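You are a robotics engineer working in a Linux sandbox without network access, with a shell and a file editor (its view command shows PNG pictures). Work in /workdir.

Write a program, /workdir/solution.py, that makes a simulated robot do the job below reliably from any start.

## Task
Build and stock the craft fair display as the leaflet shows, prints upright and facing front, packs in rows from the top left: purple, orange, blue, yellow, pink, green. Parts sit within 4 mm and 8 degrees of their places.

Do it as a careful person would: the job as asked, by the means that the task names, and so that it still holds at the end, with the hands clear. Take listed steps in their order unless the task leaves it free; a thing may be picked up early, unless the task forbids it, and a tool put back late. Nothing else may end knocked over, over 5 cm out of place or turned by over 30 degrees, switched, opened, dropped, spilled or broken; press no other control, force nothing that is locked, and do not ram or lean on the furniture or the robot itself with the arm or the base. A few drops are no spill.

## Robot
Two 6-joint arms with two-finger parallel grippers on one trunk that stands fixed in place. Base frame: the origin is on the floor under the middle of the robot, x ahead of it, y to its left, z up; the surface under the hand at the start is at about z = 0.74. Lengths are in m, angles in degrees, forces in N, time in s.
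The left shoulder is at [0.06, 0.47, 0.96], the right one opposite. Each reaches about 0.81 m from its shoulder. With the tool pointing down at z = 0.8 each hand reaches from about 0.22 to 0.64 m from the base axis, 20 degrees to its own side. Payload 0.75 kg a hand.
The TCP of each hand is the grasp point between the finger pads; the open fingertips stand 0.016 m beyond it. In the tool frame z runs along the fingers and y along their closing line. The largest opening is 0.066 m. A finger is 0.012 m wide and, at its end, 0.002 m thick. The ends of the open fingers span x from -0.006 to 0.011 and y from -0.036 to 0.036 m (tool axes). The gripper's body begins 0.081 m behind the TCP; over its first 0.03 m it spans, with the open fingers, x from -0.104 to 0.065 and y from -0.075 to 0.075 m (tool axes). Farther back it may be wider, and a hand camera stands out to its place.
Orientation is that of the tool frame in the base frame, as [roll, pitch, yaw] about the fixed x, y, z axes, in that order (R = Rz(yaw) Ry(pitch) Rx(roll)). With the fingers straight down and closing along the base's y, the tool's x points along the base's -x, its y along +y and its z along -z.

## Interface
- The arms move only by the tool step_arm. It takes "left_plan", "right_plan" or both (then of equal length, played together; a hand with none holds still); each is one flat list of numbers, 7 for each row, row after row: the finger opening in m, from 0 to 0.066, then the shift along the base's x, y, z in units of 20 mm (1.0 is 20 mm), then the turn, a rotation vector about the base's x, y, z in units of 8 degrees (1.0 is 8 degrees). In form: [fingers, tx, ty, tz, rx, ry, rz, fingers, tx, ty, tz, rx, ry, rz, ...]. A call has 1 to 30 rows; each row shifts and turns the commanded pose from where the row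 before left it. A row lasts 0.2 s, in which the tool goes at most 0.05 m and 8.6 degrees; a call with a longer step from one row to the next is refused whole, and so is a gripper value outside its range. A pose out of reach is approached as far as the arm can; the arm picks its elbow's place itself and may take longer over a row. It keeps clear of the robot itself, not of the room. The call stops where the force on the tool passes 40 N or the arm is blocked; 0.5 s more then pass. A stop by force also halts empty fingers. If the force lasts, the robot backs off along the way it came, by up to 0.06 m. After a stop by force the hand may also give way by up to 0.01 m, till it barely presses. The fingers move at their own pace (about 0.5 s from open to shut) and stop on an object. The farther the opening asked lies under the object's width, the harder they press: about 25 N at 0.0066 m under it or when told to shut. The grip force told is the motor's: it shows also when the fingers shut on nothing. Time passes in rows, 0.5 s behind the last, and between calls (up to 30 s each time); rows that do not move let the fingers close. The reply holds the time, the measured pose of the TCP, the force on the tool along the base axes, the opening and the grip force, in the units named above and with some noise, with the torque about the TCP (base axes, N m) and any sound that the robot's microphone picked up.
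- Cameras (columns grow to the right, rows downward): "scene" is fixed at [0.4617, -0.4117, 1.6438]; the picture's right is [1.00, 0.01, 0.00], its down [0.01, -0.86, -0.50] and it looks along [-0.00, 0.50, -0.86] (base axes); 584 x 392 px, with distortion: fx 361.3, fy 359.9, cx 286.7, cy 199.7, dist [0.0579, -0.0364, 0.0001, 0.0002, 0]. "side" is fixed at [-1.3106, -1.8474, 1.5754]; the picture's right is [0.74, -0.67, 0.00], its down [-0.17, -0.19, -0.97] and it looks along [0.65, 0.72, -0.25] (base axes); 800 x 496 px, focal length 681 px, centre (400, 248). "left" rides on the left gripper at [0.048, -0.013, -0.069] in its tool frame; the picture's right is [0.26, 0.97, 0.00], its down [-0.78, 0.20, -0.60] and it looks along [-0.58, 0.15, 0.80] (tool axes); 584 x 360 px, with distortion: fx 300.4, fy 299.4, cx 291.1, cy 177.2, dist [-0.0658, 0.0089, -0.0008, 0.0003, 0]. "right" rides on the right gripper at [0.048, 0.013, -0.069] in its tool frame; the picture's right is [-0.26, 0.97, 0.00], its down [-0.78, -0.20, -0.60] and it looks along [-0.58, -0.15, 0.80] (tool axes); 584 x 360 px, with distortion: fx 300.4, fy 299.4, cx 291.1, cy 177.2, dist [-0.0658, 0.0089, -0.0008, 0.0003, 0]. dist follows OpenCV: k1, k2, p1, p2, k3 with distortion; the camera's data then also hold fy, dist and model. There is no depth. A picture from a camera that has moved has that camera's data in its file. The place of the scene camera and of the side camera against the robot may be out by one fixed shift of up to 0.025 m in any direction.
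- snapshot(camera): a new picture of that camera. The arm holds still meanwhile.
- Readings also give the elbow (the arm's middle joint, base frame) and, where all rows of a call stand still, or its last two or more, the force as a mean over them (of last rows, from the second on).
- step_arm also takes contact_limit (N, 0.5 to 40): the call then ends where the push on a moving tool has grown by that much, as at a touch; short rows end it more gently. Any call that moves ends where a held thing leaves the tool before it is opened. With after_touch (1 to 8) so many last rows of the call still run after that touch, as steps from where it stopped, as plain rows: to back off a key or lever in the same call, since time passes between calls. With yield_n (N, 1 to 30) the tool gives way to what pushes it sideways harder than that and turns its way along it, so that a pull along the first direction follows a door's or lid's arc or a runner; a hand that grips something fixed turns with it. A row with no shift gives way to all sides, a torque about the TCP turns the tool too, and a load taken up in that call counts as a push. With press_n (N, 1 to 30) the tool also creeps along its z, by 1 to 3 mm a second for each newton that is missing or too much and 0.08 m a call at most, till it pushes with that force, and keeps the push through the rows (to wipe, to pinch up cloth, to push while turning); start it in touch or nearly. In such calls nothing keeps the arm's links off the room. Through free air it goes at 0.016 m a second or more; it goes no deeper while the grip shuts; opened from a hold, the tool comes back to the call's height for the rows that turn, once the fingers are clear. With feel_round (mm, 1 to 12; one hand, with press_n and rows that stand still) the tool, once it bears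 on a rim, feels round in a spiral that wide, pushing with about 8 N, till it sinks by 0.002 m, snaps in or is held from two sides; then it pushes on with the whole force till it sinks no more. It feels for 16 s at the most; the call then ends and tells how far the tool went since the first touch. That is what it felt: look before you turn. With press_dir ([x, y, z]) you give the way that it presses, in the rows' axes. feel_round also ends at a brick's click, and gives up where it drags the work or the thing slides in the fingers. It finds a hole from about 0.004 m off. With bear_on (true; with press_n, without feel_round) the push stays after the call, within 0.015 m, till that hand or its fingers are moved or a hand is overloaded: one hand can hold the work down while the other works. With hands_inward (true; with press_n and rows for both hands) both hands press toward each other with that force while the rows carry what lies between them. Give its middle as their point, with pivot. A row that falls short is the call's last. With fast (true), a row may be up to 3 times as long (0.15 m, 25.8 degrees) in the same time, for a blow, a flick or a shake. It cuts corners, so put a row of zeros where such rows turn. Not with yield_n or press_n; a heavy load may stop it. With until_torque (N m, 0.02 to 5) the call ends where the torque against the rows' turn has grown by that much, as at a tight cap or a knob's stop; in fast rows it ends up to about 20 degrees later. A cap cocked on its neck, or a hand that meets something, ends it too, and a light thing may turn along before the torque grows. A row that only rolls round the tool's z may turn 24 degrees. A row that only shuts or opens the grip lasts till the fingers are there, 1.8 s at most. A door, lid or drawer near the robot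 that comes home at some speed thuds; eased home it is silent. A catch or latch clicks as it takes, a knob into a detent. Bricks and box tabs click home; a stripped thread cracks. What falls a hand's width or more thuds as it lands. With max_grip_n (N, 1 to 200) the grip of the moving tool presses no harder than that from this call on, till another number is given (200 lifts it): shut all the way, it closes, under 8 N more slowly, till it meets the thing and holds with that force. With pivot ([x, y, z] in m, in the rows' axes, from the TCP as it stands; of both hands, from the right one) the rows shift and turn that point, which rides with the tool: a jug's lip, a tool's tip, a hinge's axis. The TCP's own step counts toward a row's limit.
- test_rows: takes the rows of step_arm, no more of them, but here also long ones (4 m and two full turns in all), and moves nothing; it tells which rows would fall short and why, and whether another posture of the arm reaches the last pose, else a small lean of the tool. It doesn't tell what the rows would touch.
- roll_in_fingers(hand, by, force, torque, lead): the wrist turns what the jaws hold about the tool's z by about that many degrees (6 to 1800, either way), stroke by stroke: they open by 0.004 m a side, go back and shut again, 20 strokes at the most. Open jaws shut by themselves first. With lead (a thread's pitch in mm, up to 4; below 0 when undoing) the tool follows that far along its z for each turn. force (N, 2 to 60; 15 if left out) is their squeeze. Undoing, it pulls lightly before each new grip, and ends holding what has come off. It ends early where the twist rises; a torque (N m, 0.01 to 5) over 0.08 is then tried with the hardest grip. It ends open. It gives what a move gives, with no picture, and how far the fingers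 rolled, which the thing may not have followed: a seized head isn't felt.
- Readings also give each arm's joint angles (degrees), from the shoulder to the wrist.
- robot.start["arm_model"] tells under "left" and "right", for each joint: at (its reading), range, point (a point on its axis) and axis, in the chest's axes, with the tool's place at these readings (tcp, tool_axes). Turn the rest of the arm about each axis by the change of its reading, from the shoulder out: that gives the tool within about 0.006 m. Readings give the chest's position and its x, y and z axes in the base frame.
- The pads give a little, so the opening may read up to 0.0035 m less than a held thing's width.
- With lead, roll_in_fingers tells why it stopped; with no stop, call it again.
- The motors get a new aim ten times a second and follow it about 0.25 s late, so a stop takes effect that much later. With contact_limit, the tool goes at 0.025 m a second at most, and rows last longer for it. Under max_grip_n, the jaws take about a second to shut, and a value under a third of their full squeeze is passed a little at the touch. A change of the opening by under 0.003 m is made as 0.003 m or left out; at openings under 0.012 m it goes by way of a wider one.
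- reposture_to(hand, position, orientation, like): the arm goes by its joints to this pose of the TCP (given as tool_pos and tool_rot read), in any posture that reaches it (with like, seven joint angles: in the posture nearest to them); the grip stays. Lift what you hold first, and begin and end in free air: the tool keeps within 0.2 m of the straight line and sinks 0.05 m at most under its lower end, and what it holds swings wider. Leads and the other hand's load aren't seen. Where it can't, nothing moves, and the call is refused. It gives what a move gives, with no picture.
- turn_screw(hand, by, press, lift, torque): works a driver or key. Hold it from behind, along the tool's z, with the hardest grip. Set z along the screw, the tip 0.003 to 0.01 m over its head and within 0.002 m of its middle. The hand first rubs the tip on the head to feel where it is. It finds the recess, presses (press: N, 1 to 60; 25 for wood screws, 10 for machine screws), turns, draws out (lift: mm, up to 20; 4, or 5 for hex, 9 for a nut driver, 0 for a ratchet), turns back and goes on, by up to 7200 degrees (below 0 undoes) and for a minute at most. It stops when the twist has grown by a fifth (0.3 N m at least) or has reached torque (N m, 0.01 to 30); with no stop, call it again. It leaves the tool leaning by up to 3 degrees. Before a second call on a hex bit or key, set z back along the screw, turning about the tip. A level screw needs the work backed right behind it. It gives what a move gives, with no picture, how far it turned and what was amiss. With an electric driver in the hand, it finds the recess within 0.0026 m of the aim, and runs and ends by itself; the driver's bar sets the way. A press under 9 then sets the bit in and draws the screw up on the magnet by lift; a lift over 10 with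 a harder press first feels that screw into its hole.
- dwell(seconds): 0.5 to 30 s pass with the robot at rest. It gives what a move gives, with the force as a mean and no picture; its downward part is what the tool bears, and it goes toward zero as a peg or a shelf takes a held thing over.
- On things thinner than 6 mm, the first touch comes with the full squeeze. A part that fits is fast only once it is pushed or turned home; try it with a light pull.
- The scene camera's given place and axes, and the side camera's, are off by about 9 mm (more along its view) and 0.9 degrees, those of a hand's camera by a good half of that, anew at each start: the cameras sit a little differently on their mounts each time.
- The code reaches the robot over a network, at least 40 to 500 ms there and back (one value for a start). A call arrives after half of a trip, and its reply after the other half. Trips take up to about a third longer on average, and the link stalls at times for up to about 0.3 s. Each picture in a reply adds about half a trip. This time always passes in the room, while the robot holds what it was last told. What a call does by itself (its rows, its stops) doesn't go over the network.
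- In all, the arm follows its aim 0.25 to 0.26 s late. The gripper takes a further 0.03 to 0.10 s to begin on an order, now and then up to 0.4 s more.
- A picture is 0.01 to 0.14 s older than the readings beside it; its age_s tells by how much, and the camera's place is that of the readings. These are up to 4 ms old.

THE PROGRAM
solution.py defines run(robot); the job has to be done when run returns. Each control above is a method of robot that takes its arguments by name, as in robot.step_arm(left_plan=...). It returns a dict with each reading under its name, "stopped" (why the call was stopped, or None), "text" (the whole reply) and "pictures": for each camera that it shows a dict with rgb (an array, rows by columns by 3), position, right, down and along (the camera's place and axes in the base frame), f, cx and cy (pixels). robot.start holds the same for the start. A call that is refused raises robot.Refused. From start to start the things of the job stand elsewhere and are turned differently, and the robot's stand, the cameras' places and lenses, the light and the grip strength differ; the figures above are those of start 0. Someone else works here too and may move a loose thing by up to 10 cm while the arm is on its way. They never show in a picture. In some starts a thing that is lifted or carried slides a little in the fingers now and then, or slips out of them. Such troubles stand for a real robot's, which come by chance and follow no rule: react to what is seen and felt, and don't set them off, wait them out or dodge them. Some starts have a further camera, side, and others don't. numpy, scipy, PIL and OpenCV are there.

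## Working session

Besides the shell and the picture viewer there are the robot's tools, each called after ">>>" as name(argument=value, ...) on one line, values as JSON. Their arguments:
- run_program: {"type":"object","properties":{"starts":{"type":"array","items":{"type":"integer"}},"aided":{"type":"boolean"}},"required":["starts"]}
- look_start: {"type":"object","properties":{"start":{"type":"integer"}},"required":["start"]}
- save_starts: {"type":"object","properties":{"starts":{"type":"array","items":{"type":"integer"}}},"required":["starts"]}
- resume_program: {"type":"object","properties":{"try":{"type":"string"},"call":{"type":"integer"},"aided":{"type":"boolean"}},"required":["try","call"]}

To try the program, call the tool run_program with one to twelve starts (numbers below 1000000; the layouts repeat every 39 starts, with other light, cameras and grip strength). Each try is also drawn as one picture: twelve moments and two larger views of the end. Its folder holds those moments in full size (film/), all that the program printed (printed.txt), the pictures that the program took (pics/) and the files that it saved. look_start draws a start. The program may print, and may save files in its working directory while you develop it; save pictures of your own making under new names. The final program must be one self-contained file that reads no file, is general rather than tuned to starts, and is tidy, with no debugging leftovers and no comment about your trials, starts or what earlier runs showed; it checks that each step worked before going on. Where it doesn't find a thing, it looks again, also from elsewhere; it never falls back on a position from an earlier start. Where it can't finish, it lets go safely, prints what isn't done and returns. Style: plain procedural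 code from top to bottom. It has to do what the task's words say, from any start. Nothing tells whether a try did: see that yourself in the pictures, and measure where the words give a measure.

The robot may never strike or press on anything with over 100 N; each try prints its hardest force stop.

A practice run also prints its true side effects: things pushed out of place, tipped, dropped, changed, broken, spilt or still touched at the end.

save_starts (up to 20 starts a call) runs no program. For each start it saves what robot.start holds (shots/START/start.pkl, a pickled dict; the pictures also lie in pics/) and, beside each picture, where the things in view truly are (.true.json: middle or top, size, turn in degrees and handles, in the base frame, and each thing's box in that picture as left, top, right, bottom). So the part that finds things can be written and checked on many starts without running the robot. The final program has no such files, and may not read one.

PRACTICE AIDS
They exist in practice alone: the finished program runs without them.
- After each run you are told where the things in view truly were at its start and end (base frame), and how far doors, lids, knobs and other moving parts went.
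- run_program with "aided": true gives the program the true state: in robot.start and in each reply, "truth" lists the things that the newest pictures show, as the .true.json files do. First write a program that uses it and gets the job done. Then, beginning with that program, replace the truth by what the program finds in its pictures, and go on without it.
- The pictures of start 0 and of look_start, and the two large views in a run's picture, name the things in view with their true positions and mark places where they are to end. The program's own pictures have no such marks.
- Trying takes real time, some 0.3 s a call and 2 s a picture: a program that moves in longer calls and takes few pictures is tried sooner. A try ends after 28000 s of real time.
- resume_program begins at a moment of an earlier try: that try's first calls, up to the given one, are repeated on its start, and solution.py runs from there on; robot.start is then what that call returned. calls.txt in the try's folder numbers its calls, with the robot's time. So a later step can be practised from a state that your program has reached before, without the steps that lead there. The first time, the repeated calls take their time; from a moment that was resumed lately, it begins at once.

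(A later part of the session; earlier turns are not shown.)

```bash
cd /workdir; cat rl.py; cat src/60_look*
```

```text
# helpers for logged runs
exec(open('/workdir/dev.py').read()); exec(src('10','20','30','40','50','60','70','8','90'))
import os
if os.path.exists('/tmp/kinds.pkl') and os.path.getmtime('/tmp/kinds.pkl')>os.path.getmtime('/workdir/src/30_kit.py'): K=pickle.load(open('/tmp/kinds.pkl','rb'))
else: K=part_kinds(); pickle.dump(K,open('/tmp/kinds.pkl','wb'))
part_kinds=lambda:K
ST=pickle.load(open('/workdir/shots/0/start.pkl','rb'))
def run_dir(r): return sorted(glob.glob(f'/workdir/runs/{r}*'))[0]
def data(r): return pickle.load(open(run_dir(r)+'/data.pkl','rb'))
def world_at(d,k,when='after'):
    s=pickle.loads(d['looks'][k][when]); w=make_world(Bag(start=ST))
    w.base=node(s.get('base',np.eye(4)))
    for p,sp in zip(w.parts,s['parts']): vars(p).update(sp)
    for a,sa in zip(w.arms,s['arms']): vars(a).update(sa); a.part=next((p for p in w.parts if p.name==sa['part']),None)
    return w
def pic_view(d,i,w):
    n,name,png,lens,q,width=d['pics'][i]; arm=w.arms[name=='right']
    v=Bag(rgb=cv2.imdecode(png,cv2.IMREAD_COLOR).astype(np.float32),lens=lens,chain=[arm.node,arm.mount],arm=arm,q=q,width=width); v.items=table_items(w)+arm_items(w,arm); return v
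def look_views(d,k,when='after'):
    w=world_at(d,k,when); return w,[pic_view(d,i,w) for i in d['looks'][k]['pics']]
if __name__=='__main__' and sys.argv[0].endswith('rl.py'):
    d=data(sys.argv[1]); ims=[];lab=[]
    for k in eval(sys.argv[2]):
        w,vs=look_views(d,k,sys.argv[5] if len(sys.argv)>5 else 'after')
        for v in vs: ims.append(draw(v,float(sys.argv[4]) if len(sys.argv)>4 else 1.3)); lab.append(f'{k} {v.arm.name}')
    montage(ims,int(sys.argv[3]),'/workdir/v/m.png',1,lab)

# ---------------------------------------------------------------- looking

DOUBT = {'stored': [0.6, 0.6, 0.3, 1.5, 1.5, 0.8], 'placed': [1, 1, 0.8, 2, 2, 1], 'loose': [3, 3, 1.5, 2, 2, 2.5],
         'held': [4, 0.8, 4, 1.5, 4, 1.5]}


class Setback(Exception):
    """A step did not come off; the job looks afresh and tries again."""


def on_table(world):
    return [p for p in world.parts if p.state in ('stored', 'loose', 'placed')]


def finger_items(chain, width):
    return [item(finger_shape(k), chain + [node(frame(Y * k * width / 2))], 'finger') for k in (-1, 1)]


def table_items(world, chain=()):
    return ([item(shape, [*chain, world.base] if name == 'base' else chain, name) for name, shape in world.fixtures.items()]
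            + [item(p.kind.shape, [*chain, *p.chain], p.name, p.state == 'loose' and p.sort not in ('sign', 'spray'))
               for p in on_table(world)])


def arm_items(world, looking=None):
    items = []
    for arm in world.arms:
        items += finger_items([arm.node], arm.width)
        items += [item(shape, [node(F)], 'arm') for shape, F in zip(link_shapes(), arm_frames(arm, arm.q))]
        if arm is not looking:
            items.append(item(palm_shape(arm.side), [arm.node], 'arm'))
        if arm.part:
            items.append(item(arm.part.kind.shape, arm.part.chain, arm.part.name))
    return items


def frozen(view, items):
    """The view with its camera, and these items, held as they are now."""
    return Bag(rgb=view.rgb, lens=view.lens, chain=[node(chain_frame(view.chain))],
               arms=[item(it.shape, [node(chain_frame(it.chain))], 'arm') for it in items])


def known_names(world):
    return set(world.fixtures) | {p.name for p in world.parts if p.state in ('stored', 'placed')}


def doubt(n, sigma, level=False):
    """Give a node a fresh prior about where it is now; with level, sigma is along the board's axes."""
    axes = carry_over(frame(R=n.T[:3, :3])) if level else np.eye(6)
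    n.T0, n.cov = n.T, axes @ np.diag(np.square(sigma)) @ axes.T


def doubt_part(part):
    """Give a part a fresh prior; a loose one that lies nearly level is likely to lie quite level."""
    doubt(part.node, DOUBT[part.state], level=part.state != 'held')
    T = part.node.T
    up = T[:3, np.abs(T[2, :3]).argmax()]
    tilt = np.cross(up * np.sign(up[2]), Z)
    if part.state == 'loose' and length(tilt) < 0.2:
        part.node.T0 = T @ from_six(np.r_[0, 0, 0, np.degrees(tilt @ T[:3, :3])])


def share_found(m, names, faint=False):
    """The share of the named things' visible edge that the pictures bear out, and how much of it is visible."""
    rows = np.isin(m.name, list(names)) & (~m.faint | faint) if m else np.zeros(0, bool)
    return (m.found[rows].mean() if rows.any() else 0), rows.sum()


def evidence(m, part):
    """How much more of the part's edge is borne out than would be by chance."""
    return (m.found - np.where(m.faint, 0.35, 0.5) * part.kind.clarity)[m.name == part.name].sum() if m else -np.inf


def sees(m, part, least=0.6):
    share, amount = share_found(m, [part.name])
    whole_share, whole_amount = share_found(m, [part.name], True)
    least *= part.kind.clarity
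    return (share > least and amount >= 12) or (whole_share > least and whole_amount >= 40 + 3 * amount)


def refutes(m, part):
    share, amount = share_found(m, [part.name])
    return share < (0.45 if part.state == 'loose' else 0.35) * part.kind.clarity and amount >= 25


def hand_view(world, arm):
    picture = world.robot.snapshot(camera=arm.name)['pictures'][arm.name]
    camera = read_camera(picture)
    arm.stated_mounts.append(to_six(inv(arm.reading) @ camera))
    take_pose(arm, camera @ inv(from_six(np.median(arm.stated_mounts, 0))))
    arm.plan = [arm.q]
    return make_view(picture, [arm.node, arm.mount])


def seek(views, part, tools, known, reaches, plain=0.86):
    """Search for the part near where it is thought to be, and farther off for as long as it isn't plainly there.
    With a far reach, it may also have swivelled or slid in the fingers, or have been pushed along its length."""
    free, best, first = [*tools, part.node], None, part.node.T
    searches = [(reach, None) for reach in reaches]
    if max(reaches) > 1 and part.state == 'held':
        searches += [(1, spin(1, a * k) @ first) for a in (20, 40, 60, 80) for k in (-1, 1)]
        searches += [(1, frame(turn(Y, a) @ Z * 22) @ first) for a in (0, -40, 40, -80, 80)]
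    if max(reaches) > 1 and part.state == 'loose' and part.sort == 'shelf':
        searches += [(1.5, frame(first[:3, 1] * d * k) @ first) for d in (20, 40, 60, 80, 100) for k in (-1, 1)]
    for reach, guess in searches:
        if guess is not None:
            part.node.T = part.node.T0 = guess
        m = fit(views, free, known | {part.name}, int(40 + 160 * reach), 3, tools, reach)
        if best is None or evidence(m, part) > evidence(best[0], part) + 3 * reach + 12 * (guess is not None):
            best = m, [(n.T, n.T0) for n in free]
        for n, poses in zip(free, best[1]):
            n.T, n.T0 = poses
        enough = 1 if reach < 1 else 0.8 if part.state == 'loose' else 0.75 if reach < 2 and guess is None else 0.65
        if sees(best[0], part, min(plain, enough) / part.kind.clarity):
            break
    return best[0]


def tell_way(views, part, tools, known):
    """Try the ways round in which the part looks nearly the same, and keep the one that this look
    and the earlier ones bear out best. A print may be out of sight, so it takes more to turn a printed part."""
    last, free, now = part.chain[-1], [*tools, part.node], part.ways.argmax()
    first, tried, worths, seen = [(n.T, n.T0) for n in [last, *free]], [], np.zeros(len(part.ways)), False
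    for k, way in enumerate(inv(part.kind.lookalikes[now]) @ part.kind.lookalikes):
        for n, poses in zip([last, *free], first):
            n.T, n.T0 = poses
        last.T, last.T0 = last.T @ way, last.T0 @ way
        m = fit(views, free, known | {part.name}, 0)
        seen |= sees(m, part, 0.55)
        worths[k] = evidence(m, part) + 3 * (k == now and part.sort in PRINTED)
        tried.append([(n.T, n.T0) for n in [last, *free]])
    if seen:
        part.ways = 0.7 * part.ways + np.maximum(worths - worths.max(), -40)
    for n, poses in zip([last, *free], tried[part.ways.argmax()]):
        n.T, n.T0 = poses


def look(world, arms, parts=(), tries=30, touching=()):
    """Take a picture with each arm, and fit these arms and the parts to it, the first part most thoroughly.
    Gives the measurement, or None if the pictures don't show what is known to be there."""
    views = [hand_view(world, arm) for arm in arms]
    for view, arm in zip(views, arms):
        view.items = table_items(world) + arm_items(world, arm)
    everything = [*parts, *(p for p in on_table(world) if all(p is not q for q in parts))]
    before = [p.node.T for p in everything]
    for p in everything:
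        doubt_part(p)
    carriers = [arm for arm in world.arms if any(arm is a for a in arms) or any(arm.part is p for p in parts)]
    for arm in carriers:
        doubt_tool(arm)
        if any(arm is a for a in touching):
            arm.node.cov = arm.node.cov + np.diag(np.square(spread(0.8, 0.3)))
    tools, known = [arm.node for arm in carriers], known_names(world) - {p.name for p in parts}
    fit(views, tools, known, tries, 2)
    for p in parts[1:]:
        seek(views, p, tools, known, [0.8])
    for p in parts[:1]:
        seek(views, p, tools, known, [0.25, 1, 0.4, 2.5])
        if len(p.ways) > 1:
            tell_way(views, p, tools, known)
    m = fit(views, tools + [p.node for p in everything], known | {p.name for p in everything}, 0)
    share, amount = share_found(m, known)
    sound = m is not None and (share > 0.55 or amount < 40)
    for k, (p, T) in enumerate(zip(everything, before)):
        if k >= len(parts) or not sound or not sees(m, p, 0.55):
            p.node.T = T
    for arm in carriers:
        if not sound:
            arm.node.T = arm.node.T0
        elif all(arm is not a for a in touching):
            learn_errors(arm)
    if sound:
        m.views = [frozen(view, arm_items(world, arm)) for view, arm in zip(views, arms)]
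    return m if sound else None


def calibrate_cameras(world):
    """Find how each hand's camera sits, from the outline of its fingers against the bright room."""
    views = {arm.name: [] for arm in world.arms}
    for k, (bend, opening) in enumerate([(45, 66), (45, 36), (25, 66), (60, 50), (30, 30), (70, 66)]):
        for arm in world.arms:
            set_opening(arm, opening)
            follow(arm, [arm.q, np.r_[PARKED[:4], bend, 25 * (k // 2)]])
        play(world)
        sure = k > 0
        for arm in world.arms:
            view = hand_view(world, arm)
            view.chain, view.items = [arm.mount], finger_items([], arm.width)
            views[arm.name].append(view)
            if k > 0:
                arm.mount.T = arm.mount.T0
                m = fit(views[arm.name], [arm.mount], tries=200, rounds=4)
                sure &= m is not None and m.found.mean() > 0.5 and np.sqrt(np.diag(m.cov)[:3]).max() < 0.7
        if sure:
            return


# ---------------------------------------------------------------- finding the board and the loose parts

MAT_HEIGHT = 748
CELL, FIELD, STRAY = 3.0, ((-260, 280), (-570, 570)), 200


def cells(x, y, step):
    return np.stack(np.meshgrid(np.arange(*x, step), np.arange(*y, step), 0.0, indexing='ij'), -1)[:, :, 0]


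def survey_view(view):
    """Note for each second pixel which known item it shows and how far off that is,
    and for each pixel whether known things account for an edge there."""
    h, w = view.rgb.shape[:2]
    pixels = np.stack(np.meshgrid(np.arange(0, w, 2), np.arange(0, h, 2)), -1)
    depth, which = cast(view, pixel_rays(view, pixels))
    view.depth = cv2.erode(np.minimum(depth, 1e4).astype(np.float32).reshape(pixels.shape[:2]), np.ones((3, 3)))
    view.shows = np.array([it.name for it in view.items] + [''])[which].reshape(pixels.shape[:2])
    view.tones = np.array([it.shape.tone for it in view.items] + [MIXED])[which].reshape(pixels.shape[:2])
    view.white = np.median(view.rgb[::2, ::2][view.shows == 'table'], 0) if (view.shows == 'table').sum() > 200 else np.full(3, 180.0)
    plain = [it.name for it in view.items if it.name.split()[0] in ('table', 'mat', 'base', 'side', 'shelf')]
    busy = np.kron(~np.isin(view.shows, plain + ['']), np.ones((2, 2), np.uint8))
    edged = [k for k, it in enumerate(view.items) if len(it.shape.p)]
    if edged:
        busy[tuple(np.round(edge_samples(view, edged, 1.5).pixel).astype(int).T[::-1])] = 1
    view.accounted = cv2.dilate(busy, np.ones((4, 4)))
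    return view


def accounted(view, pixels):
    return cv2.remap(view.accounted, pixels.astype(np.float32), None, cv2.INTER_NEAREST) > 0


def laid_out(view, points):
    """The colours at a grid of points, which of them are in plain view, and their pixels."""
    local = put(inv(chain_frame(view.chain)), points)
    pixels = project(view, local).astype(np.float32)
    depth = cv2.remap(view.depth, pixels / 2, None, cv2.INTER_NEAREST)
    return colours_at(view, pixels), in_picture(view, pixels) & (local[..., 2] > 20) & (local[..., 2] < depth + 6), pixels


def peaks(score, count, apart):
    """The rows and columns of the highest peaks of a map."""
    tops = np.argwhere(score >= cv2.dilate(score, np.ones((apart, apart))))
    return tops[np.argsort(-score[tuple(tops.T)])[:count]]


def scene_view(world, picture):
    """A picture of the scene camera, in the robot's frame."""
    for arm in world.arms:
        place_arm(arm, arm.shoulder)
    return frozen(make_view(picture, [node(read_camera(picture))]), arm_items(world))


def find_board(world, views):
    """Find the mat and the base in the scene camera's pictures, and tell the arms where they stand."""
    step, stated, total, count = 5, chain_frame(views[0].chain), 0, 1e-6
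    area, patch = cells((50, 900), (-650, 850), step) + MAT_HEIGHT * Z, cells((-250, 250), (-500, 500), step)
    for view in views:
        view.items = view.arms
        survey_view(view)
        colours, plain, _ = laid_out(view, area)
        bright = colours.mean(2) / np.percentile(colours.mean(2)[plain], 75)
        total, count = total + (np.clip(bright, 0.3, 0.8) - 0.55) * plain, count + plain
    yaws, matches = np.arange(-12, 13, 3), []
    for yaw in yaws:
        local = patch @ turn(Z, yaw)
        off_mat, off_base = box_distance(world.fixtures['mat'], local - Z), box_distance(world.fixtures['base'], local + Z)
        pattern = np.where(off_mat > 0, 1.0 * (off_mat < 30), -0.5) + 1.5 * (off_base == 0)
        matches.append(cv2.matchTemplate((total / count).astype(np.float32), pattern.astype(np.float32), cv2.TM_CCORR))
    best = 0.5, None
    for i, j in peaks(np.max(matches, 0), 4, 9):
        yaw = yaws[np.array(matches)[:, i, j].argmax()]
        board = node(frame(area[i, j] - patch[0, 0], turn(Z, yaw)), [20, 20, 20, 0.8, 0.8, 2])
        for view in views:
            view.items = view.arms + table_items(world, [board])
        share = share_found(fit(views, [board], known_names(world), 300, 4), ['mat', 'base'])[0]
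        if share > best[0]:
            best = share, board.T
        if share > 0.75:
            break
    if best[1] is None:
        return False
    R = turn(Z, to_six(best[1])[5])
    board = frame((stated[:3, 3] - R @ put(inv(best[1]), stated[:3, 3])) * [1, 1, 0] + MAT_HEIGHT * Z, R)
    for arm in world.arms:
        place_arm(arm, inv(board) @ arm.shoulder)
    return True


def furnish(world, views):
    for view in views:
        view.items = table_items(world) + view.arms


def survey(world, views):
    furnish(world, views)
    for view in views:
        survey_view(view)


def ground_under(world, points):
    """The height of the table, the mat or the base under the points."""
    over = [box_distance(world.fixtures[name], points * [1, 1, 0] + z * Z) == 0 for name, z in (('base', 1), ('mat', -1))]
    return np.select(over, [14, 0], -8)


def hue_and_strength(view, colours):
    """Hue in degrees and strength of colours, as they would be in white light."""
    hsv = cv2.cvtColor((colours / view.white * view.white.mean()).reshape(-1, 1, 3).astype(np.float32), cv2.COLOR_RGB2HSV)
    hsv = hsv.reshape(colours.shape)
    return hsv[..., 0], hsv[..., 1] * np.clip((hsv[..., 2] - 50) / 40, 0, 1)


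def likeness(view, colours, hue):
    found, strength = hue_and_strength(view, colours)
    return np.exp(-(((found - hue + 180) % 360 - 180) / 22) ** 2) * np.clip(strength / 0.3, 0, 1) ** 2


def colour_votes(views, part):
    """How much of each of the packs' colours the part shows."""
    votes = np.full(len(PACK_HUES), 0.1)
    for view in views:
        colours = view.rgb[::2, ::2][view.shows == part.name]
        if len(colours):
            votes += [likeness(view, colours, hue).sum() for hue in PACK_HUES.values()]
    return votes / votes.sum()


def outline_guesses(world, views, kind, rest, count):
    """Poses, on the mat and off it, at which the pictures show an outline like that of the part's top,
    when it lies turned by rest."""
    low = put(rest, np.vstack(kind.shape.solids))[:, 2].min()
    rest = raised(rest, -low)
    rest[:2, 3] -= put(rest, kind.shape.centre)[:2]
    points, along = put(rest, kind.shape.p), kind.shape.along @ rest[:3, :3].T
    top = (points[:, 2] > points[:, 2].max() - 0.5) & (np.abs(along[:, 2]) < 0.1)
    area = cells(*FIELD, CELL)
    area[..., 2] = ground_under(world, area)
    total, weight = 0, 1.0
    for view in views:
        colours, plain, pixels = laid_out(view, area + points[:, 2].max() * Z)
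        gx, gy = (cv2.Sobel(np.log(colours + 40), cv2.CV_32F, *d) / 4 for d in ((0, 1), (1, 0)))
        slope = ((gx + 1j * gy) ** 2).mean(2)
        plain = cv2.erode((plain & ~accounted(view, pixels)).astype(np.uint8), np.ones((3, 3)))
        total, weight = total + plain * slope / (np.abs(slope) + 0.1 ** 2), weight + plain
    field = cv2.GaussianBlur(np.dstack([(total / weight).real, (total / weight).imag]).astype(np.float32), (0, 0), 0.8)
    half, yaws, matches = int(kind.shape.radius / CELL) + 2, np.arange(0, 360, 2.0), []
    field = cv2.copyMakeBorder(field, *[half] * 4, cv2.BORDER_CONSTANT)
    for R in turn(Z, yaws):
        across = -((along[top] @ R.T) @ [1, 1j, 0]) ** 2
        pattern = np.zeros((2 * half + 1, 2 * half + 1, 2), np.float32)
        np.add.at(pattern, tuple(np.round((points[top] @ R.T)[:, :2] / CELL + half).astype(int).T), np.c_[across.real, across.imag])
        matches.append(cv2.matchTemplate(field, pattern, cv2.TM_CCORR))
    best, way, on_mat = np.max(matches, 0), np.argmax(matches, 0), area[..., 2] >= 0
    return [frame(area[i, j], turn(Z, yaws[way[i, j]])) @ rest
            for i, j in [*peaks(best * on_mat, 2 * count, 7), *peaks(best * ~on_mat, count, 7)]]


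def spray_guesses(world, views, kind, rest, count):
    """Poses at which the pictures show purple where the spray's collar and cap would be."""
    rest = raised(rest, -put(rest, corners((-17, 17), (-17, 17), (0, 58)))[:, 2].min())
    rest[:2, 3] -= put(rest, 84 * Z)[:2]
    area = cells(*FIELD, CELL)
    area[..., 2] = ground_under(world, area)
    total, weight = 0, 2.0
    for view, height in itertools.product(views, (70, 76, 92)):
        colours, plain, pixels = laid_out(view, area + put(rest, height * Z))
        bare = cv2.remap(np.isin(view.shows, [*world.fixtures, '']).astype(np.uint8), pixels / 2, None, cv2.INTER_NEAREST)
        total, weight = total + likeness(view, colours, PACK_HUES['purple']) * plain * bare, weight + plain * bare
    score = cv2.GaussianBlur((total / weight).astype(np.float32), (0, 0), 2.5)
    return [frame(area[i, j], R) @ rest for i, j in peaks(score, count, 9) if score[i, j] > 0.08
            for R in turn(Z, np.arange(0, 360, 22.5))]


def tone_match(view, tone):
    """For each second pixel, how far its colour is of that tone."""
    colours = view.rgb[::2, ::2]
    hue, strength = hue_and_strength(view, colours)
    wooden = np.interp(strength, [0.1, 0.2, 0.45, 0.55], [0, 1, 1, 0]) * np.clip(3 - np.abs(hue - 37) / 6, 0, 1)
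    bright = np.clip((colours.mean(2) / view.white.mean() - 0.35) / 0.15, 0, 1)
    return wooden if tone == WOODEN else (1 - wooden) * (1 - bright if tone == DARK else bright)


def signs_of(views, tone, points):
    """How far the views agree that something unknown of that tone fills each point, and that an edge runs through it."""
    body, rim, count = 0, 0, 1.0
    for view in views:
        match, news = tone_match(view, tone), (view.tones != (tone or LIGHT)) & (view.tones != MIXED)
        slope = sum(cv2.Sobel(np.log(view.rgb + 40), cv2.CV_32F, *d) ** 2 for d in ((0, 1), (1, 0))).mean(2)
        edges = cv2.GaussianBlur(slope / (slope + 0.4 ** 2) * (view.accounted == 0), (0, 0), 2)[::2, ::2]
        maps = np.dstack([match * np.where(news, 1, 0.05) - 2 * (1 - match), edges]).astype(np.float32)
        _, plain, pixels = laid_out(view, points)
        values = cv2.remap(maps, pixels / 2, None, cv2.INTER_LINEAR) * plain[..., None]
        body, rim, count = body + values[..., 0], rim + values[..., 1], count + plain
    return np.where(count > 1, body / count, -0.5), rim / count


def leaning_guesses(world, views, part, count):
    """Poses of any tilt, near where the part was last, in which it fills what the views show of its tone,
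    with its edges on theirs."""
    rng, step, shape = np.random.default_rng(world.effort), 4, part.kind.shape
    last = put(pose_of(part), shape.centre)
    space = cells(around(last[0], STRAY + shape.radius), around(last[1], STRAY + shape.radius), step)
    space = space[:, :, None] + np.arange(-10, 190, step)[:, None] * Z
    body, rim = (v.reshape(space.shape[:3]) for v in signs_of(views, shape.tone, space.reshape(len(space), -1, 3)))
    inside = rng.permutation(part.kind.cloud.bundles.reshape(-1, 3))[:120] - shape.centre
    outline = rng.permutation(shape.p[np.isin(shape.rule, (0, 3))])[:120] - shape.centre

    def worth(poses):
        total = -(length((poses[:, :3, 3] - last)[:, :2]) / (3 * STRAY)) ** 2
        for values, points in ((body, inside), (2 * rim, outline)):
            index = np.moveaxis(put(poses, points) - space[0, 0, 0], -1, 0) / step
            total = total + map_coordinates(values, index, order=int(len(poses) < 500), cval=-0.5).mean(1)
        return total

    likely = np.argsort(-gaussian_filter(np.maximum(body, 0) + 2 * rim, 2).ravel())[:30000:6]
    poses = frame(space.reshape(-1, 3)[likely], Rotation.random(len(likely), rng).as_matrix())
    for stride in np.geomspace(25, 2, 8):
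        best = worth(poses)
        for _ in range(25):
            tried = poses @ from_six(rng.normal(size=(len(poses), 6)) * stride * rng.random((len(poses), 6)) ** 2)
            found = worth(tried)
            poses[found > best], best = tried[found > best], np.maximum(found, best)
        poses = poses[np.argsort(-best)[:int(0.65 * len(poses))]]
    chosen = []
    for pose in poses:
        if len(chosen) < count and all(length(put(pose, outline) - put(T, outline)).max() > 16 for T in chosen):
            chosen.append(pose)
    return [pose @ frame(-shape.centre) for pose in chosen]


def fallen_guesses(world, part):
    """Poses in which the part has fallen back on its holder: with one end up on the rim, or toppled from there."""
    span = part.kind.seat[-1] - part.kind.seat[0]
    tilt = np.degrees(np.cross(Z, span) * HOLDER_DEPTH / (span @ span))
    guesses = [part.home.goal @ from_six(np.r_[HOLDER_DEPTH / 2 * Z, k * tilt]) for k in (-1, 1)]
    for way, offset in itertools.product((-1, 1) * (part.sort in PRINTED), range(-42, 43, 7)):
        tilted = frame(grid(offset, 0, np.arange(-6, 42, 2))[:, None], turn(Y, way * np.arange(45, 136, 5)))
        poses = part.home.goal @ tilted.reshape(-1, 4, 4) @ frame(-part.kind.shape.centre)
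        room = np.full(len(poses), 0.1)
        close_in(room, part.kind.cloud, poses, standing(world))
        guesses.append(poses[room.argmax()])
    return guesses


def try_pose(world, views, part, pose, state='loose'):
    """Fit the part to the views from a guess. Gives the evidence for it, whether that suffices, and the pose."""
    last, half = pose_of(part), part.kind.shape.half
    set_down(part, pose, state)
    doubt(part.node, np.r_[4, 4, 4, np.clip(230 / np.sqrt(half @ half - half ** 2), 2, 12)] if state == 'loose' else DOUBT[state])
    furnish(world, views)
    m, pose = fit(views, [part.node], {part.name}, 40), part.node.T
    set_down(part, last, 'missing')
    for v in np.unique(m.view) if m and state == 'loose' and part.sort != 'spray' else ():
        m.name[np.flatnonzero(m.view == v)[accounted(views[v], m.pixel[None, m.view == v])[0]]] = ''
    return evidence(m, part), sees(m, part, 0.65) and evidence(m, part) > 12, pose, state


def could_be(world, part, pose, state, slack=2):
    """Whether the part could be at this pose, give or take slack in height. A loose one has to rest on something,
    and to go through nothing, but for a corner in a slot."""
    others = [p for p in on_table(world) if p is not part]
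    points, middle = put(raised(pose, slack), part.kind.cloud.bundles), put(pose, part.kind.shape.centre)
    gaps = points[..., 2] - ground_under(world, points).clip(None, 0)
    for shape, T in fixed(world)[:len(world.fixtures)] + bulks(others):
        gaps = np.minimum(gaps, distance_to(shape, put(inv(T), points)))
    rests = (gaps < -2.5).mean() <= 0.1 * part.seen and gaps.min() < 6 + 2 * slack
    return ((rests or state != 'loose') and all(distance_to(shape, middle) > 0 for shape in world.room)
            and all(length(put(pose_of(p), p.kind.shape.centre) - middle) > 12 for p in others if p.kind is part.kind))


def take_best(world, views, part, guesses):
    """Set the missing part down at the guess that the views bear out best, if they bear any out."""
    found = [try_pose(world, views, part, pose, state) for pose, state in guesses if could_be(world, part, pose, state, 15)]
    for _, enough, pose, state in sorted(found, key=lambda f: -f[0]):
        if enough and could_be(world, part, pose, state):
            set_down(part, pose, state)
            if state == 'loose' or len(part.ways) > 1:
                part.ways = -6.0 * (np.arange(len(part.kind.lookalikes)) > 0)
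            return survey(world, views)


def find_part(world, views, jobs, part):
    """Search the views for a missing part on the whole table. One that was seen before may also lean on something,
    or be in a slot where it belongs."""
    search, count = (spray_guesses, 2) if part.sort == 'spray' else (outline_guesses, 3)
    for rests in [sum(part.kind.rests, [])] if part.seen else part.kind.rests:
        if part.state == 'missing':
            poses, places = [pose for rest in rests for pose in search(world, views, part.kind, rest, count)], []
            if part.seen:
                poses += leaning_guesses(world, views, part, 16) + (fallen_guesses(world, part) if part.home else [])
                places = [part.home] * bool(part.home) + [job for job in jobs if job.sort == part.sort and not job.part]
            take_best(world, views, part, [(pose, 'loose') for pose in poses] + [(place.goal, place.state) for place in places])
```

```bash
cd /workdir; cat tail.py; grep -n "stock\|TAKE_STOCK\|shelf" runs/045_start174/log.txt | head -80
```

```text
# ================================================================ DEV TAIL
import pickle, time, os, traceback, re
np.set_printoptions(precision=2, suppress=True, linewidth=200)
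DEV = Bag(f=None, clock=0, n=0, pics=[], calls=[], world=None, truth=None, t0=time.time(), looks=[], depth=0, drop=None, dropped=set())
def log(*a):
    print('%6.1f' % DEV.clock, *a, file=DEV.f, flush=True)
class Spy:
    def __init__(s, r): s.r, s.start, s.Refused = r, r.start, r.Refused
    def __getattr__(s, name):
        def call(**kw):
            t = time.time(); dropped = False
            if name == 'step_arm' and DEV.drop and DEV.drop[0] + '_plan' in kw:
                key = DEV.drop[0] + '_plan'; busy = np.flatnonzero(np.abs(np.reshape(kw[key], (-1, 7))[:, 1:]).max(1) > 0.05); n = len(busy)
                if n > DEV.drop[1] + 1 and busy[DEV.drop[1] + 1] < 26:
                    kw = {k: np.reshape(v, (-1, 7))[:busy[DEV.drop[1] + 1] + 1].copy() for k, v in kw.items()}
                    kw[key][-2:, 0] = min(0.066, DEV.drop[2] / 1000 + 0.016)
                    kw = {k: [float(x) for x in np.vstack([v, [[v[-1, 0]] + [0] * 6] * 3]).ravel()] for k, v in kw.items()}
                    DEV.drop, dropped = None, key
                else: DEV.drop[1] = max(DEV.drop[1] - n, 2)
            rep = getattr(s.r, name)(**kw); DEV.n += 1
            if dropped:
                rep = s.r.step_arm(**{dropped: [0.0] * 21}); rep['stopped'] = 'DEV DROP'
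            DEV.clock = rep.get('clock', DEV.clock); DEV.last = rep
            if 'truth' in rep: DEV.truth = rep['truth']
            DEV.calls.append((name, kw, {k: v for k, v in rep.items() if k != 'pictures'}, time.time() - t))
            if rep.get('stopped'): log('  STOPPED', rep['stopped'])
            for line in rep['text'].split('\n'):
                if not re.match(r'(clock|left_|right_|chest|left joints|right joints|stops so far|taken|stopped)', line): log('  TEXT', line[:200])
            return rep
        return call
def draw(view, scale=1.5):
    im = cv2.resize(np.clip(view.rgb, 0, 255).astype(np.uint8), None, fx=scale, fy=scale, interpolation=cv2.INTER_CUBIC)
    s = edge_samples(view, [k for k, it in enumerate(view.items) if len(it.shape.p)], 4)
    if len(s.p):
        wh, we = edge_candidates(view, s, 3, 2); ok = (we * np.exp(-.5 * (wh / .5) ** 2)).sum(1) > .1
        for p, o in zip(s.pixel, ok):
            x, y = ((p + .5) * scale - .5); cv2.circle(im, (int(x * 16), int(y * 16)), 14, (0, 255, 0) if o else (255, 0, 0), -1, cv2.LINE_AA, 4)
    return np.ascontiguousarray(im[::-1, ::-1])
def snapshot_state(world):
    return dict(base=world.base.T, arms=[{k: (v if k not in ('part',) else (v and v.name)) for k, v in vars(a).items() if k not in ('rows', 'stated_mounts')} for a in world.arms],
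                parts=[dict(name=p.name, sort=p.sort, state=p.state, colour=p.colour, ways=p.ways, seen=p.seen, home=p.home and Bag(goal=p.home.goal, state=p.home.state, rests_on=[]), chain=p.chain, node=p.node) for p in world.parts])
_hand_view = hand_view
def hand_view(world, arm):
    v = _hand_view(world, arm); DEV.pics.append((DEV.n, arm.name, v.rgb.astype(np.uint8), v.lens, arm.q.copy(), arm.width)); return v
_look = look
def look(world, arms, parts=(), tries=30, **kw):
    before = pickle.dumps(snapshot_state(world)); old = [pose_of(p) for p in parts]; tools = [a.node.T for a in arms]; t = time.process_time()
    m = _look(world, arms, parts, tries, **kw); t = time.process_time() - t
    DEV.looks.append(dict(n=DEV.n, arms=[a.name for a in arms], parts=[p.name for p in parts], before=before, after=pickle.dumps(snapshot_state(world)), pics=list(range(len(DEV.pics) - len(arms), len(DEV.pics))), truth=DEV.truth))
    out = ['  look#%d n%d' % (len(DEV.looks) - 1, DEV.n), '%.1fs' % t, 'known %.2f/%d' % share_found(m, known_names(world) - {p.name for p in parts})]
    for a, T in zip(arms, tools): out += [a.name[0], to_six(inv(T) @ a.node.T).round(1)]
    log(*out)
    for p in on_table(world):
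        if refutes(m, p): log('       REFUTED', p.name, p.state, '%.2f/%d' % share_found(m, [p.name]))
    for p, T in zip(parts, old):
        log('      ', p.name, p.state, '%.2f/%d' % share_found(m, [p.name]), 'at', to_six(pose_of(p)).round(1), 'moved', to_six(inv(T) @ pose_of(p)).round(1), *(['slip', to_six(p.node.T).round(1)] if p.state == 'held' else []), *([p.ways.round()] if len(p.ways) > 1 and p is parts[0] else []))
    return m
_play = play
def play(world, touching=()):
    want = {a.name: (a.plan[-1], len(a.rows)) for a in world.arms if a.rows}
    r = _play(world, touching)
    for a in world.arms:
        if a.name in want:
            q, n = want[a.name]; T = tool_at(a, q)
            log('    play n%d' % DEV.n, a.name[0], n, 'at', a.node.T[:3, 3].round(1), 'miss', (a.node.T - T)[:3, 3].round(1), 'dq', (a.q - q).round(2), 'w %.1f' % a.width, 'F', np.array(DEV.last[a.name + '_ft_force']))
    return r
def gs(g): T = g.T[0]; return 'lean%d sink%d w%d p%s a%s c%s' % (to_six(g.lean)[4], g.sink, g.width[0], put(T, PAD).round().astype(int), T[:3, 2].round(2), T[:3, 0].round(2))
def traced(name, describe):
    f = globals()[name]
    def g(*a, **kw):
        log(name.upper(), describe(*a, **kw), 'real %.0f' % (time.time() - DEV.t0))
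        try: return f(*a, **kw)
        except Setback as e: log('SETBACK in', name, e); raise
    globals()[name] = g
_pick_up = pick_up
def pick_up(world, plan):
    _pick_up(world, plan); job = next(j for j in DEV.jobs if not j.part)
    if DROPS(DEV.seed, [j.name for j in DEV.jobs].index(job.name)) and job.name not in DEV.dropped and plan.part.sort == job.sort:
        DEV.dropped.add(job.name); DEV.drop = [plan.arm.name, int(DEV.rng.integers(2, 11)), plan.arm.width]; log('WILL DROP', plan.part.name, DEV.drop)
class Enough(BaseException): pass
_do_job = do_job
def do_job(world, jobs, job):
    if [j.name for j in jobs].index(job.name) >= JOB_LIMIT: raise Enough
    return _do_job(world, jobs, job)
traced('do_job', lambda w, js, j: j.name)
traced('pick_up', lambda w, p: '%s %s cost %.1f %s' % (p.part.name, p.arm.name, p.cost, gs(p.grip)))
traced('hand_over', lambda w, p: '%s at %s' % (gs(p.taken), to_six(p.meeting).round()))
traced('put_in', lambda w, a, j, way: '%s %s to %s' % (a.name, gs(held_grip(a)), j.goal[:3, 3].round()))
traced('put_back', lambda w, js: '')
traced('get_clear', lambda w: '')
_find_route = find_route
def find_route(arm, goal, obstacles):
    r = _find_route(arm, goal, obstacles)
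    if r[1] > 0: log('  SHORT', arm.name, '%.1f' % r[1])
    return r
_take_stock = take_stock
def take_stock(world, jobs, views=None):
    log('TAKE_STOCK'); t = time.process_time(); _take_stock(world, jobs, views)
    log('  stock %.0fs' % (time.process_time() - t), [(p.name, p.state, p.colour) for p in world.parts if p.state == 'missing' or (p.sort == 'pack' and DEV.n < 60)])
    for p in world.parts:
        if p.state == 'loose' or (p.state == 'placed' and not p.job): log('       ', p.name, p.state, pose_of(p)[:3, 3].round(1), Rotation.from_matrix(pose_of(p)[:3, :3]).as_euler('yxz', degrees=True).round(1))
_follow_base = follow_base
def follow_base(world, jobs, views):
    was = world.base.T; _follow_base(world, jobs, views)
    if world.base.T is not was: log('  BASE MOVED', to_six(world.base.T).round(1))
traced('look_round', lambda w, v, p: p.name)
_make_world = make_world
def make_world(robot):
    DEV.world = _make_world(robot); return DEV.world
_make_jobs = make_jobs
def make_jobs():
    DEV.jobs = _make_jobs(); return DEV.jobs
_run = run
def run(robot):
    DEV.f = open('log.txt', 'w'); DEV.truth0 = DEV.truth = robot.start.get('truth'); DEV.t0 = time.time()
    DEV.seed = int(abs(sum(robot.start['left_tool_pos']) + 7 * sum(robot.start['right_tool_pos'])) * 1e4); DEV.rng = np.random.default_rng(DEV.seed)
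    try: _run(Spy(robot))
    except Enough: print('enough')
    except Exception: print(traceback.format_exc()[-1200:]); log(traceback.format_exc())
    for a in DEV.world.arms: log(a.name, 'errors', a.errors[6:], 'mount', to_six(inv(a.mount.T0) @ a.mount.T), 'board', to_six(a.shoulder @ inv(a.base)))
    pics = [(n, name, cv2.imencode('.png', rgb)[1], lens, q, w) for n, name, rgb, lens, q, w in DEV.pics]
    pickle.dump(dict(pics=pics, calls=DEV.calls, looks=DEV.looks, truth0=DEV.truth0), open('data.pkl', 'wb'))
    print('sim %.0f s, real %.0f s, cpu %.0f s, from %s, calls %d, done %d' % (DEV.clock, time.time() - DEV.t0, time.process_time(), time.strftime('%H:%M:%S', time.gmtime(DEV.t0)), DEV.n, sum(bool(j.part) for j in DEV.jobs)))
20:  27.0 TAKE_STOCK
21:  27.0   stock 30s [('pack 1', 'stored', 'purple'), ('pack 2', 'stored', 'green'), ('pack 3', 'stored', 'yellow'), ('pack 4', 'stored', 'orange'), ('pack 5', 'stored', 'pink'), ('pack 6', 'stored', 'blue')]
22:  27.0         shelf 1 loose [-171.8  349.9    0.3] [4.4 0.1 0.3]
23:  27.0         shelf 2 loose [-58.1 368.    0. ] [  0.    0.2 174.4]
24:  27.0         shelf 3 loose [-115.   314.1    0.4] [-0.7  0.   2. ]
88: 145.3 DO_JOB bottom shelf real 408
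89: 145.3 PICK_UP shelf 2 left cost 4.9 lean0 sink0 w20 p[ 0  0 15] a[ 0. -0. -1.] c[ 0.  1. -0.] real 413
92: 154.8        shelf 2 loose 0.98/171 at [-59.  367.4   1.    0.7   0.4 174.3] moved [ 0.8  0.6  0.9  0.1 -0.5 -0.1] [  0. -44. -44. -44.]
93: 154.8        shelf 1 loose 0.72/110 at [-170.8  349.8    0.6    0.4    0.1   -0.2] moved [ 0.9 -0.2  0.3  0.2 -4.4 -0.5]
94: 154.8        shelf 3 loose 0.97/115 at [-116.   313.4    0.6    0.     0.4    1.9] moved [-1.  -0.7  0.2  0.   1.  -0.2]
104: 179.3        shelf 2 held 0.92/286 at [-63.6  -0.7  66.9  -1.2  -0.6 179.6] moved [-1.4 -1.  -0.8 -0.4  0.4  0. ] slip [-0.5  0.   0.8  0.4 -0.3  0.1] [  0. -71. -71. -71.]
115: 189.9        shelf 2 held 0.95/283 at [ -47.6   -0.1   20.9   -0.1    0.4 -180. ] moved [ 0.  -0.8  0.1 -0.3 -0.1  0. ] slip [-0.6  0.1  0.9  0.3 -0.7  0.1] [  0. -90. -90. -90.]
121: 194.5        shelf 2 placed 0.99/274 at [-47.5  -0.6  21.   -0.1   0.1   0.1] moved [ 0.1 -0.5  0.1 -0.3  0.   0. ] [   0. -103. -103. -103.]
124: 194.5 DO_JOB middle shelf real 519
125: 194.5 PICK_UP shelf 3 left cost 6.1 lean0 sink0 w20 p[ 0  0 15] a[ 0.   -0.26 -0.97] c[ 0.   -0.97  0.26] real 522
129: 203.4        shelf 3 loose 1.00/195 at [-115.9  313.6    0.9   -0.5    0.6    1.9] moved [ 0.1  0.2  0.3 -0.6  0.2  0. ] [  0. -44. -44. -44.]
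130: 203.4        shelf 1 loose 0.91/211 at [-170.7  349.8    0.2    0.     0.1    0.2] moved [ 0.2 -0.  -0.4 -0.3  0.   0.4]
140: 214.6 SETBACK in put_in the shelf 3 has slipped out
141: 214.6 SETBACK in do_job the shelf 3 has slipped out
143: 214.6 TAKE_STOCK
152: 224.4 LOOK_ROUND shelf 3 real 576
169: 257.2   stock 32s []
170: 257.2         shelf 1 loose [-170.   350.3    0.6] [0.3 0.1 0.3]
171: 257.2         shelf 3 loose [-64.7 273.4   7.4] [  -0.1    3.7 -177.4]
173: 257.2 DO_JOB middle shelf real 685
174: 257.2 PICK_UP shelf 3 left cost 4.2 lean0 sink0 w20 p[ 0  0 15] a[ 0.    0.26 -0.97] c[0.   0.97 0.26] real 687
177: 290.9        shelf 3 loose 1.00/190 at [ -65.3  273.4    7.3   -1.3   -6.2 -177.3] moved [ 0.6  0.  -0.1  0.3 -0.8 -0. ] [  0. -44. -44. -44.]
178: 290.9        shelf 1 loose 0.92/119 at [-170.2  350.2    0.     0.2    0.3    0.1] moved [-0.2 -0.1 -0.6  0.1  0.  -0.1]
187: 306.4        shelf 3 held 0.96/292 at [-22.7   0.5  91.   -0.6   0.5 179.8] moved [-0.1 -0.4 -0.3 -0.2  0.2 -0.2] slip [-0.2  0.1 -0.5  0.2 -0.2  0.3] [  0. -71. -71. -71.]
198: 317.4        shelf 3 held 0.99/283 at [ -9.1  -0.1  45.   -0.   -0.1 180. ] moved [-0.2 -0.5  0.4 -0.  -0.1  0. ] slip [-0.3  0.1 -0.4  0.1 -0.3  0.2] [  0. -90. -90. -90.]
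204: 322.4        shelf 3 placed 0.99/228 at [-9.1 -0.4 44.9 -0.1  0.1  0. ] moved [ 0.  -0.3 -0.1 -0.1  0.1  0. ] [   0. -103. -103. -103.]
207: 322.4 DO_JOB top shelf real 785
208: 322.4 PICK_UP shelf 1 left cost 7.6 lean0 sink0 w20 p[ 0 12 15] a[ 0.   -0.26 -0.97] c[ 0.   -0.97  0.26] real 785
211: 330.4        shelf 1 loose 0.98/182 at [-170.3  349.9    0.6   -0.6    0.5    0.3] moved [-0.1 -0.3  0.6 -0.8  0.2  0.1] [  0. -44. -44. -44.]
220: 344.0        shelf 1 held 0.99/247 at [  7.8   0.2 125.   -0.1  -0.2  -0.2] moved [-0.   0.2 -0.3  0.5 -0.3  0.1] slip [ 0.2  0.   0.   0.3 -0.4 -0. ] [  0. -71. -71. -71.]
230: 354.2        shelf 1 held 0.97/277 at [28.3  0.9 70.6 -0.3 -0.2  0.2] moved [ 0.   0.4  0.1 -0.2 -0.1 -0.1] slip [ 0.2 -0.  -0.   0.4 -0.4  0. ] [  0. -90. -90. -90.]
236: 359.9        shelf 1 placed 0.99/237 at [28.   0.7 69.4 -0.3 -0.3  0. ] moved [-0.3 -0.2 -1.2 -0.  -0.1 -0.2] [   0. -103. -103. -103.]
299: 435.7        shelf 1 placed 0.99/326 at [28.2  1.2 69.2  0.  -0.7  0. ] moved [ 0.2  0.5 -0.2  0.4 -0.3 -0. ]
308: 445.4        shelf 1 placed 0.96/192 at [28.2  1.8 69.   0.  -0.8  0. ] moved [-0.   0.6 -0.1 -0.  -0.2  0. ]
313: 449.9        shelf 1 placed 0.96/246 at [28.3  1.8 68.9  0.1 -0.6  0.1] moved [ 0.1  0.  -0.2  0.1  0.2  0. ]
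341: 484.6        shelf 1 placed 0.97/266 at [28.1  0.9 68.8  0.  -0.5  0. ] moved [-0.2 -1.  -0.  -0.   0.1 -0.1]
349: 492.8        shelf 1 placed 0.90/189 at [28.1  0.6 68.8 -0.  -0.4 -0. ] moved [-0.  -0.3 -0.1 -0.1  0.  -0. ]
354: 497.4        shelf 1 placed 0.88/194 at [28.2  0.4 69.  -0.  -0.4 -0.1] moved [ 0.1 -0.2  0.2  0.   0.  -0. ]
381: 542.4        shelf 3 placed 0.91/296 at [-8.8 -0.8 44.9 -0.  -0.3  0.1] moved [ 0.3 -0.3 -0.   0.1 -0.4  0.1]
390: 552.1        shelf 3 placed 0.90/281 at [-8.7 -0.9 44.9 -0.1 -0.3  0. ] moved [ 0.  -0.2 -0.  -0.1  0.  -0. ]
395: 557.4        shelf 3 placed 0.91/319 at [-8.7 -1.2 45.  -0.  -0.4  0.1] moved [ 0.  -0.3  0.1  0.1 -0.1  0. ]
412: 579.5        shelf 3 placed 0.96/136 at [-8.7 -0.9 44.9 -0.  -0.5 -0.1] moved [ 0.1  0.3 -0.1  0.  -0.1 -0.2]
424: 592.5        shelf 3 placed 0.96/125 at [-8.6  0.5 44.8 -0.  -0.4 -0. ] moved [ 0.   1.4 -0.1  0.   0.1  0.1]
429: 597.4        shelf 3 placed 0.99/167 at [-8.7  0.8 44.9  0.  -0.4 -0. ] moved [-0.1  0.3  0.1  0.  -0.1  0. ]
454: 631.0        shelf 2 placed 1.00/221 at [-47.1  -0.6  20.7   0.1  -0.4   0.1] moved [ 0.4 -0.  -0.3  0.1 -0.5 -0. ]
462: 639.3        shelf 2 placed 1.00/226 at [-46.8  -1.   20.8  -0.   -0.4  -0. ] moved [ 0.3 -0.4  0.1 -0.1 -0.1 -0.1]
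467: 643.8        shelf 2 placed 0.99/248 at [-46.7  -1.3  20.8   0.1  -0.5   0. ] moved [ 0.  -0.3 -0.   0.1 -0.   0. ]
483: 664.2        shelf 2 placed 0.99/134 at [-46.7  -1.2  20.6  -0.1  -0.5  -0.1] moved [ 0.1  0.2 -0.2 -0.2 -0.1 -0.1]
497: 681.1        shelf 2 placed 0.99/122 at [-46.6  -1.   20.4  -0.2  -0.3  -0.1] moved [ 0.   0.2 -0.1 -0.   0.2 -0. ]
502: 686.0        shelf 2 placed 0.99/143 at [-46.7  -0.8  20.6  -0.1  -0.5  -0.1] moved [-0.   0.2  0.2  0.1 -0.2  0. ]
557: 755.7 TAKE_STOCK
574: 779.6   stock 10s []
```

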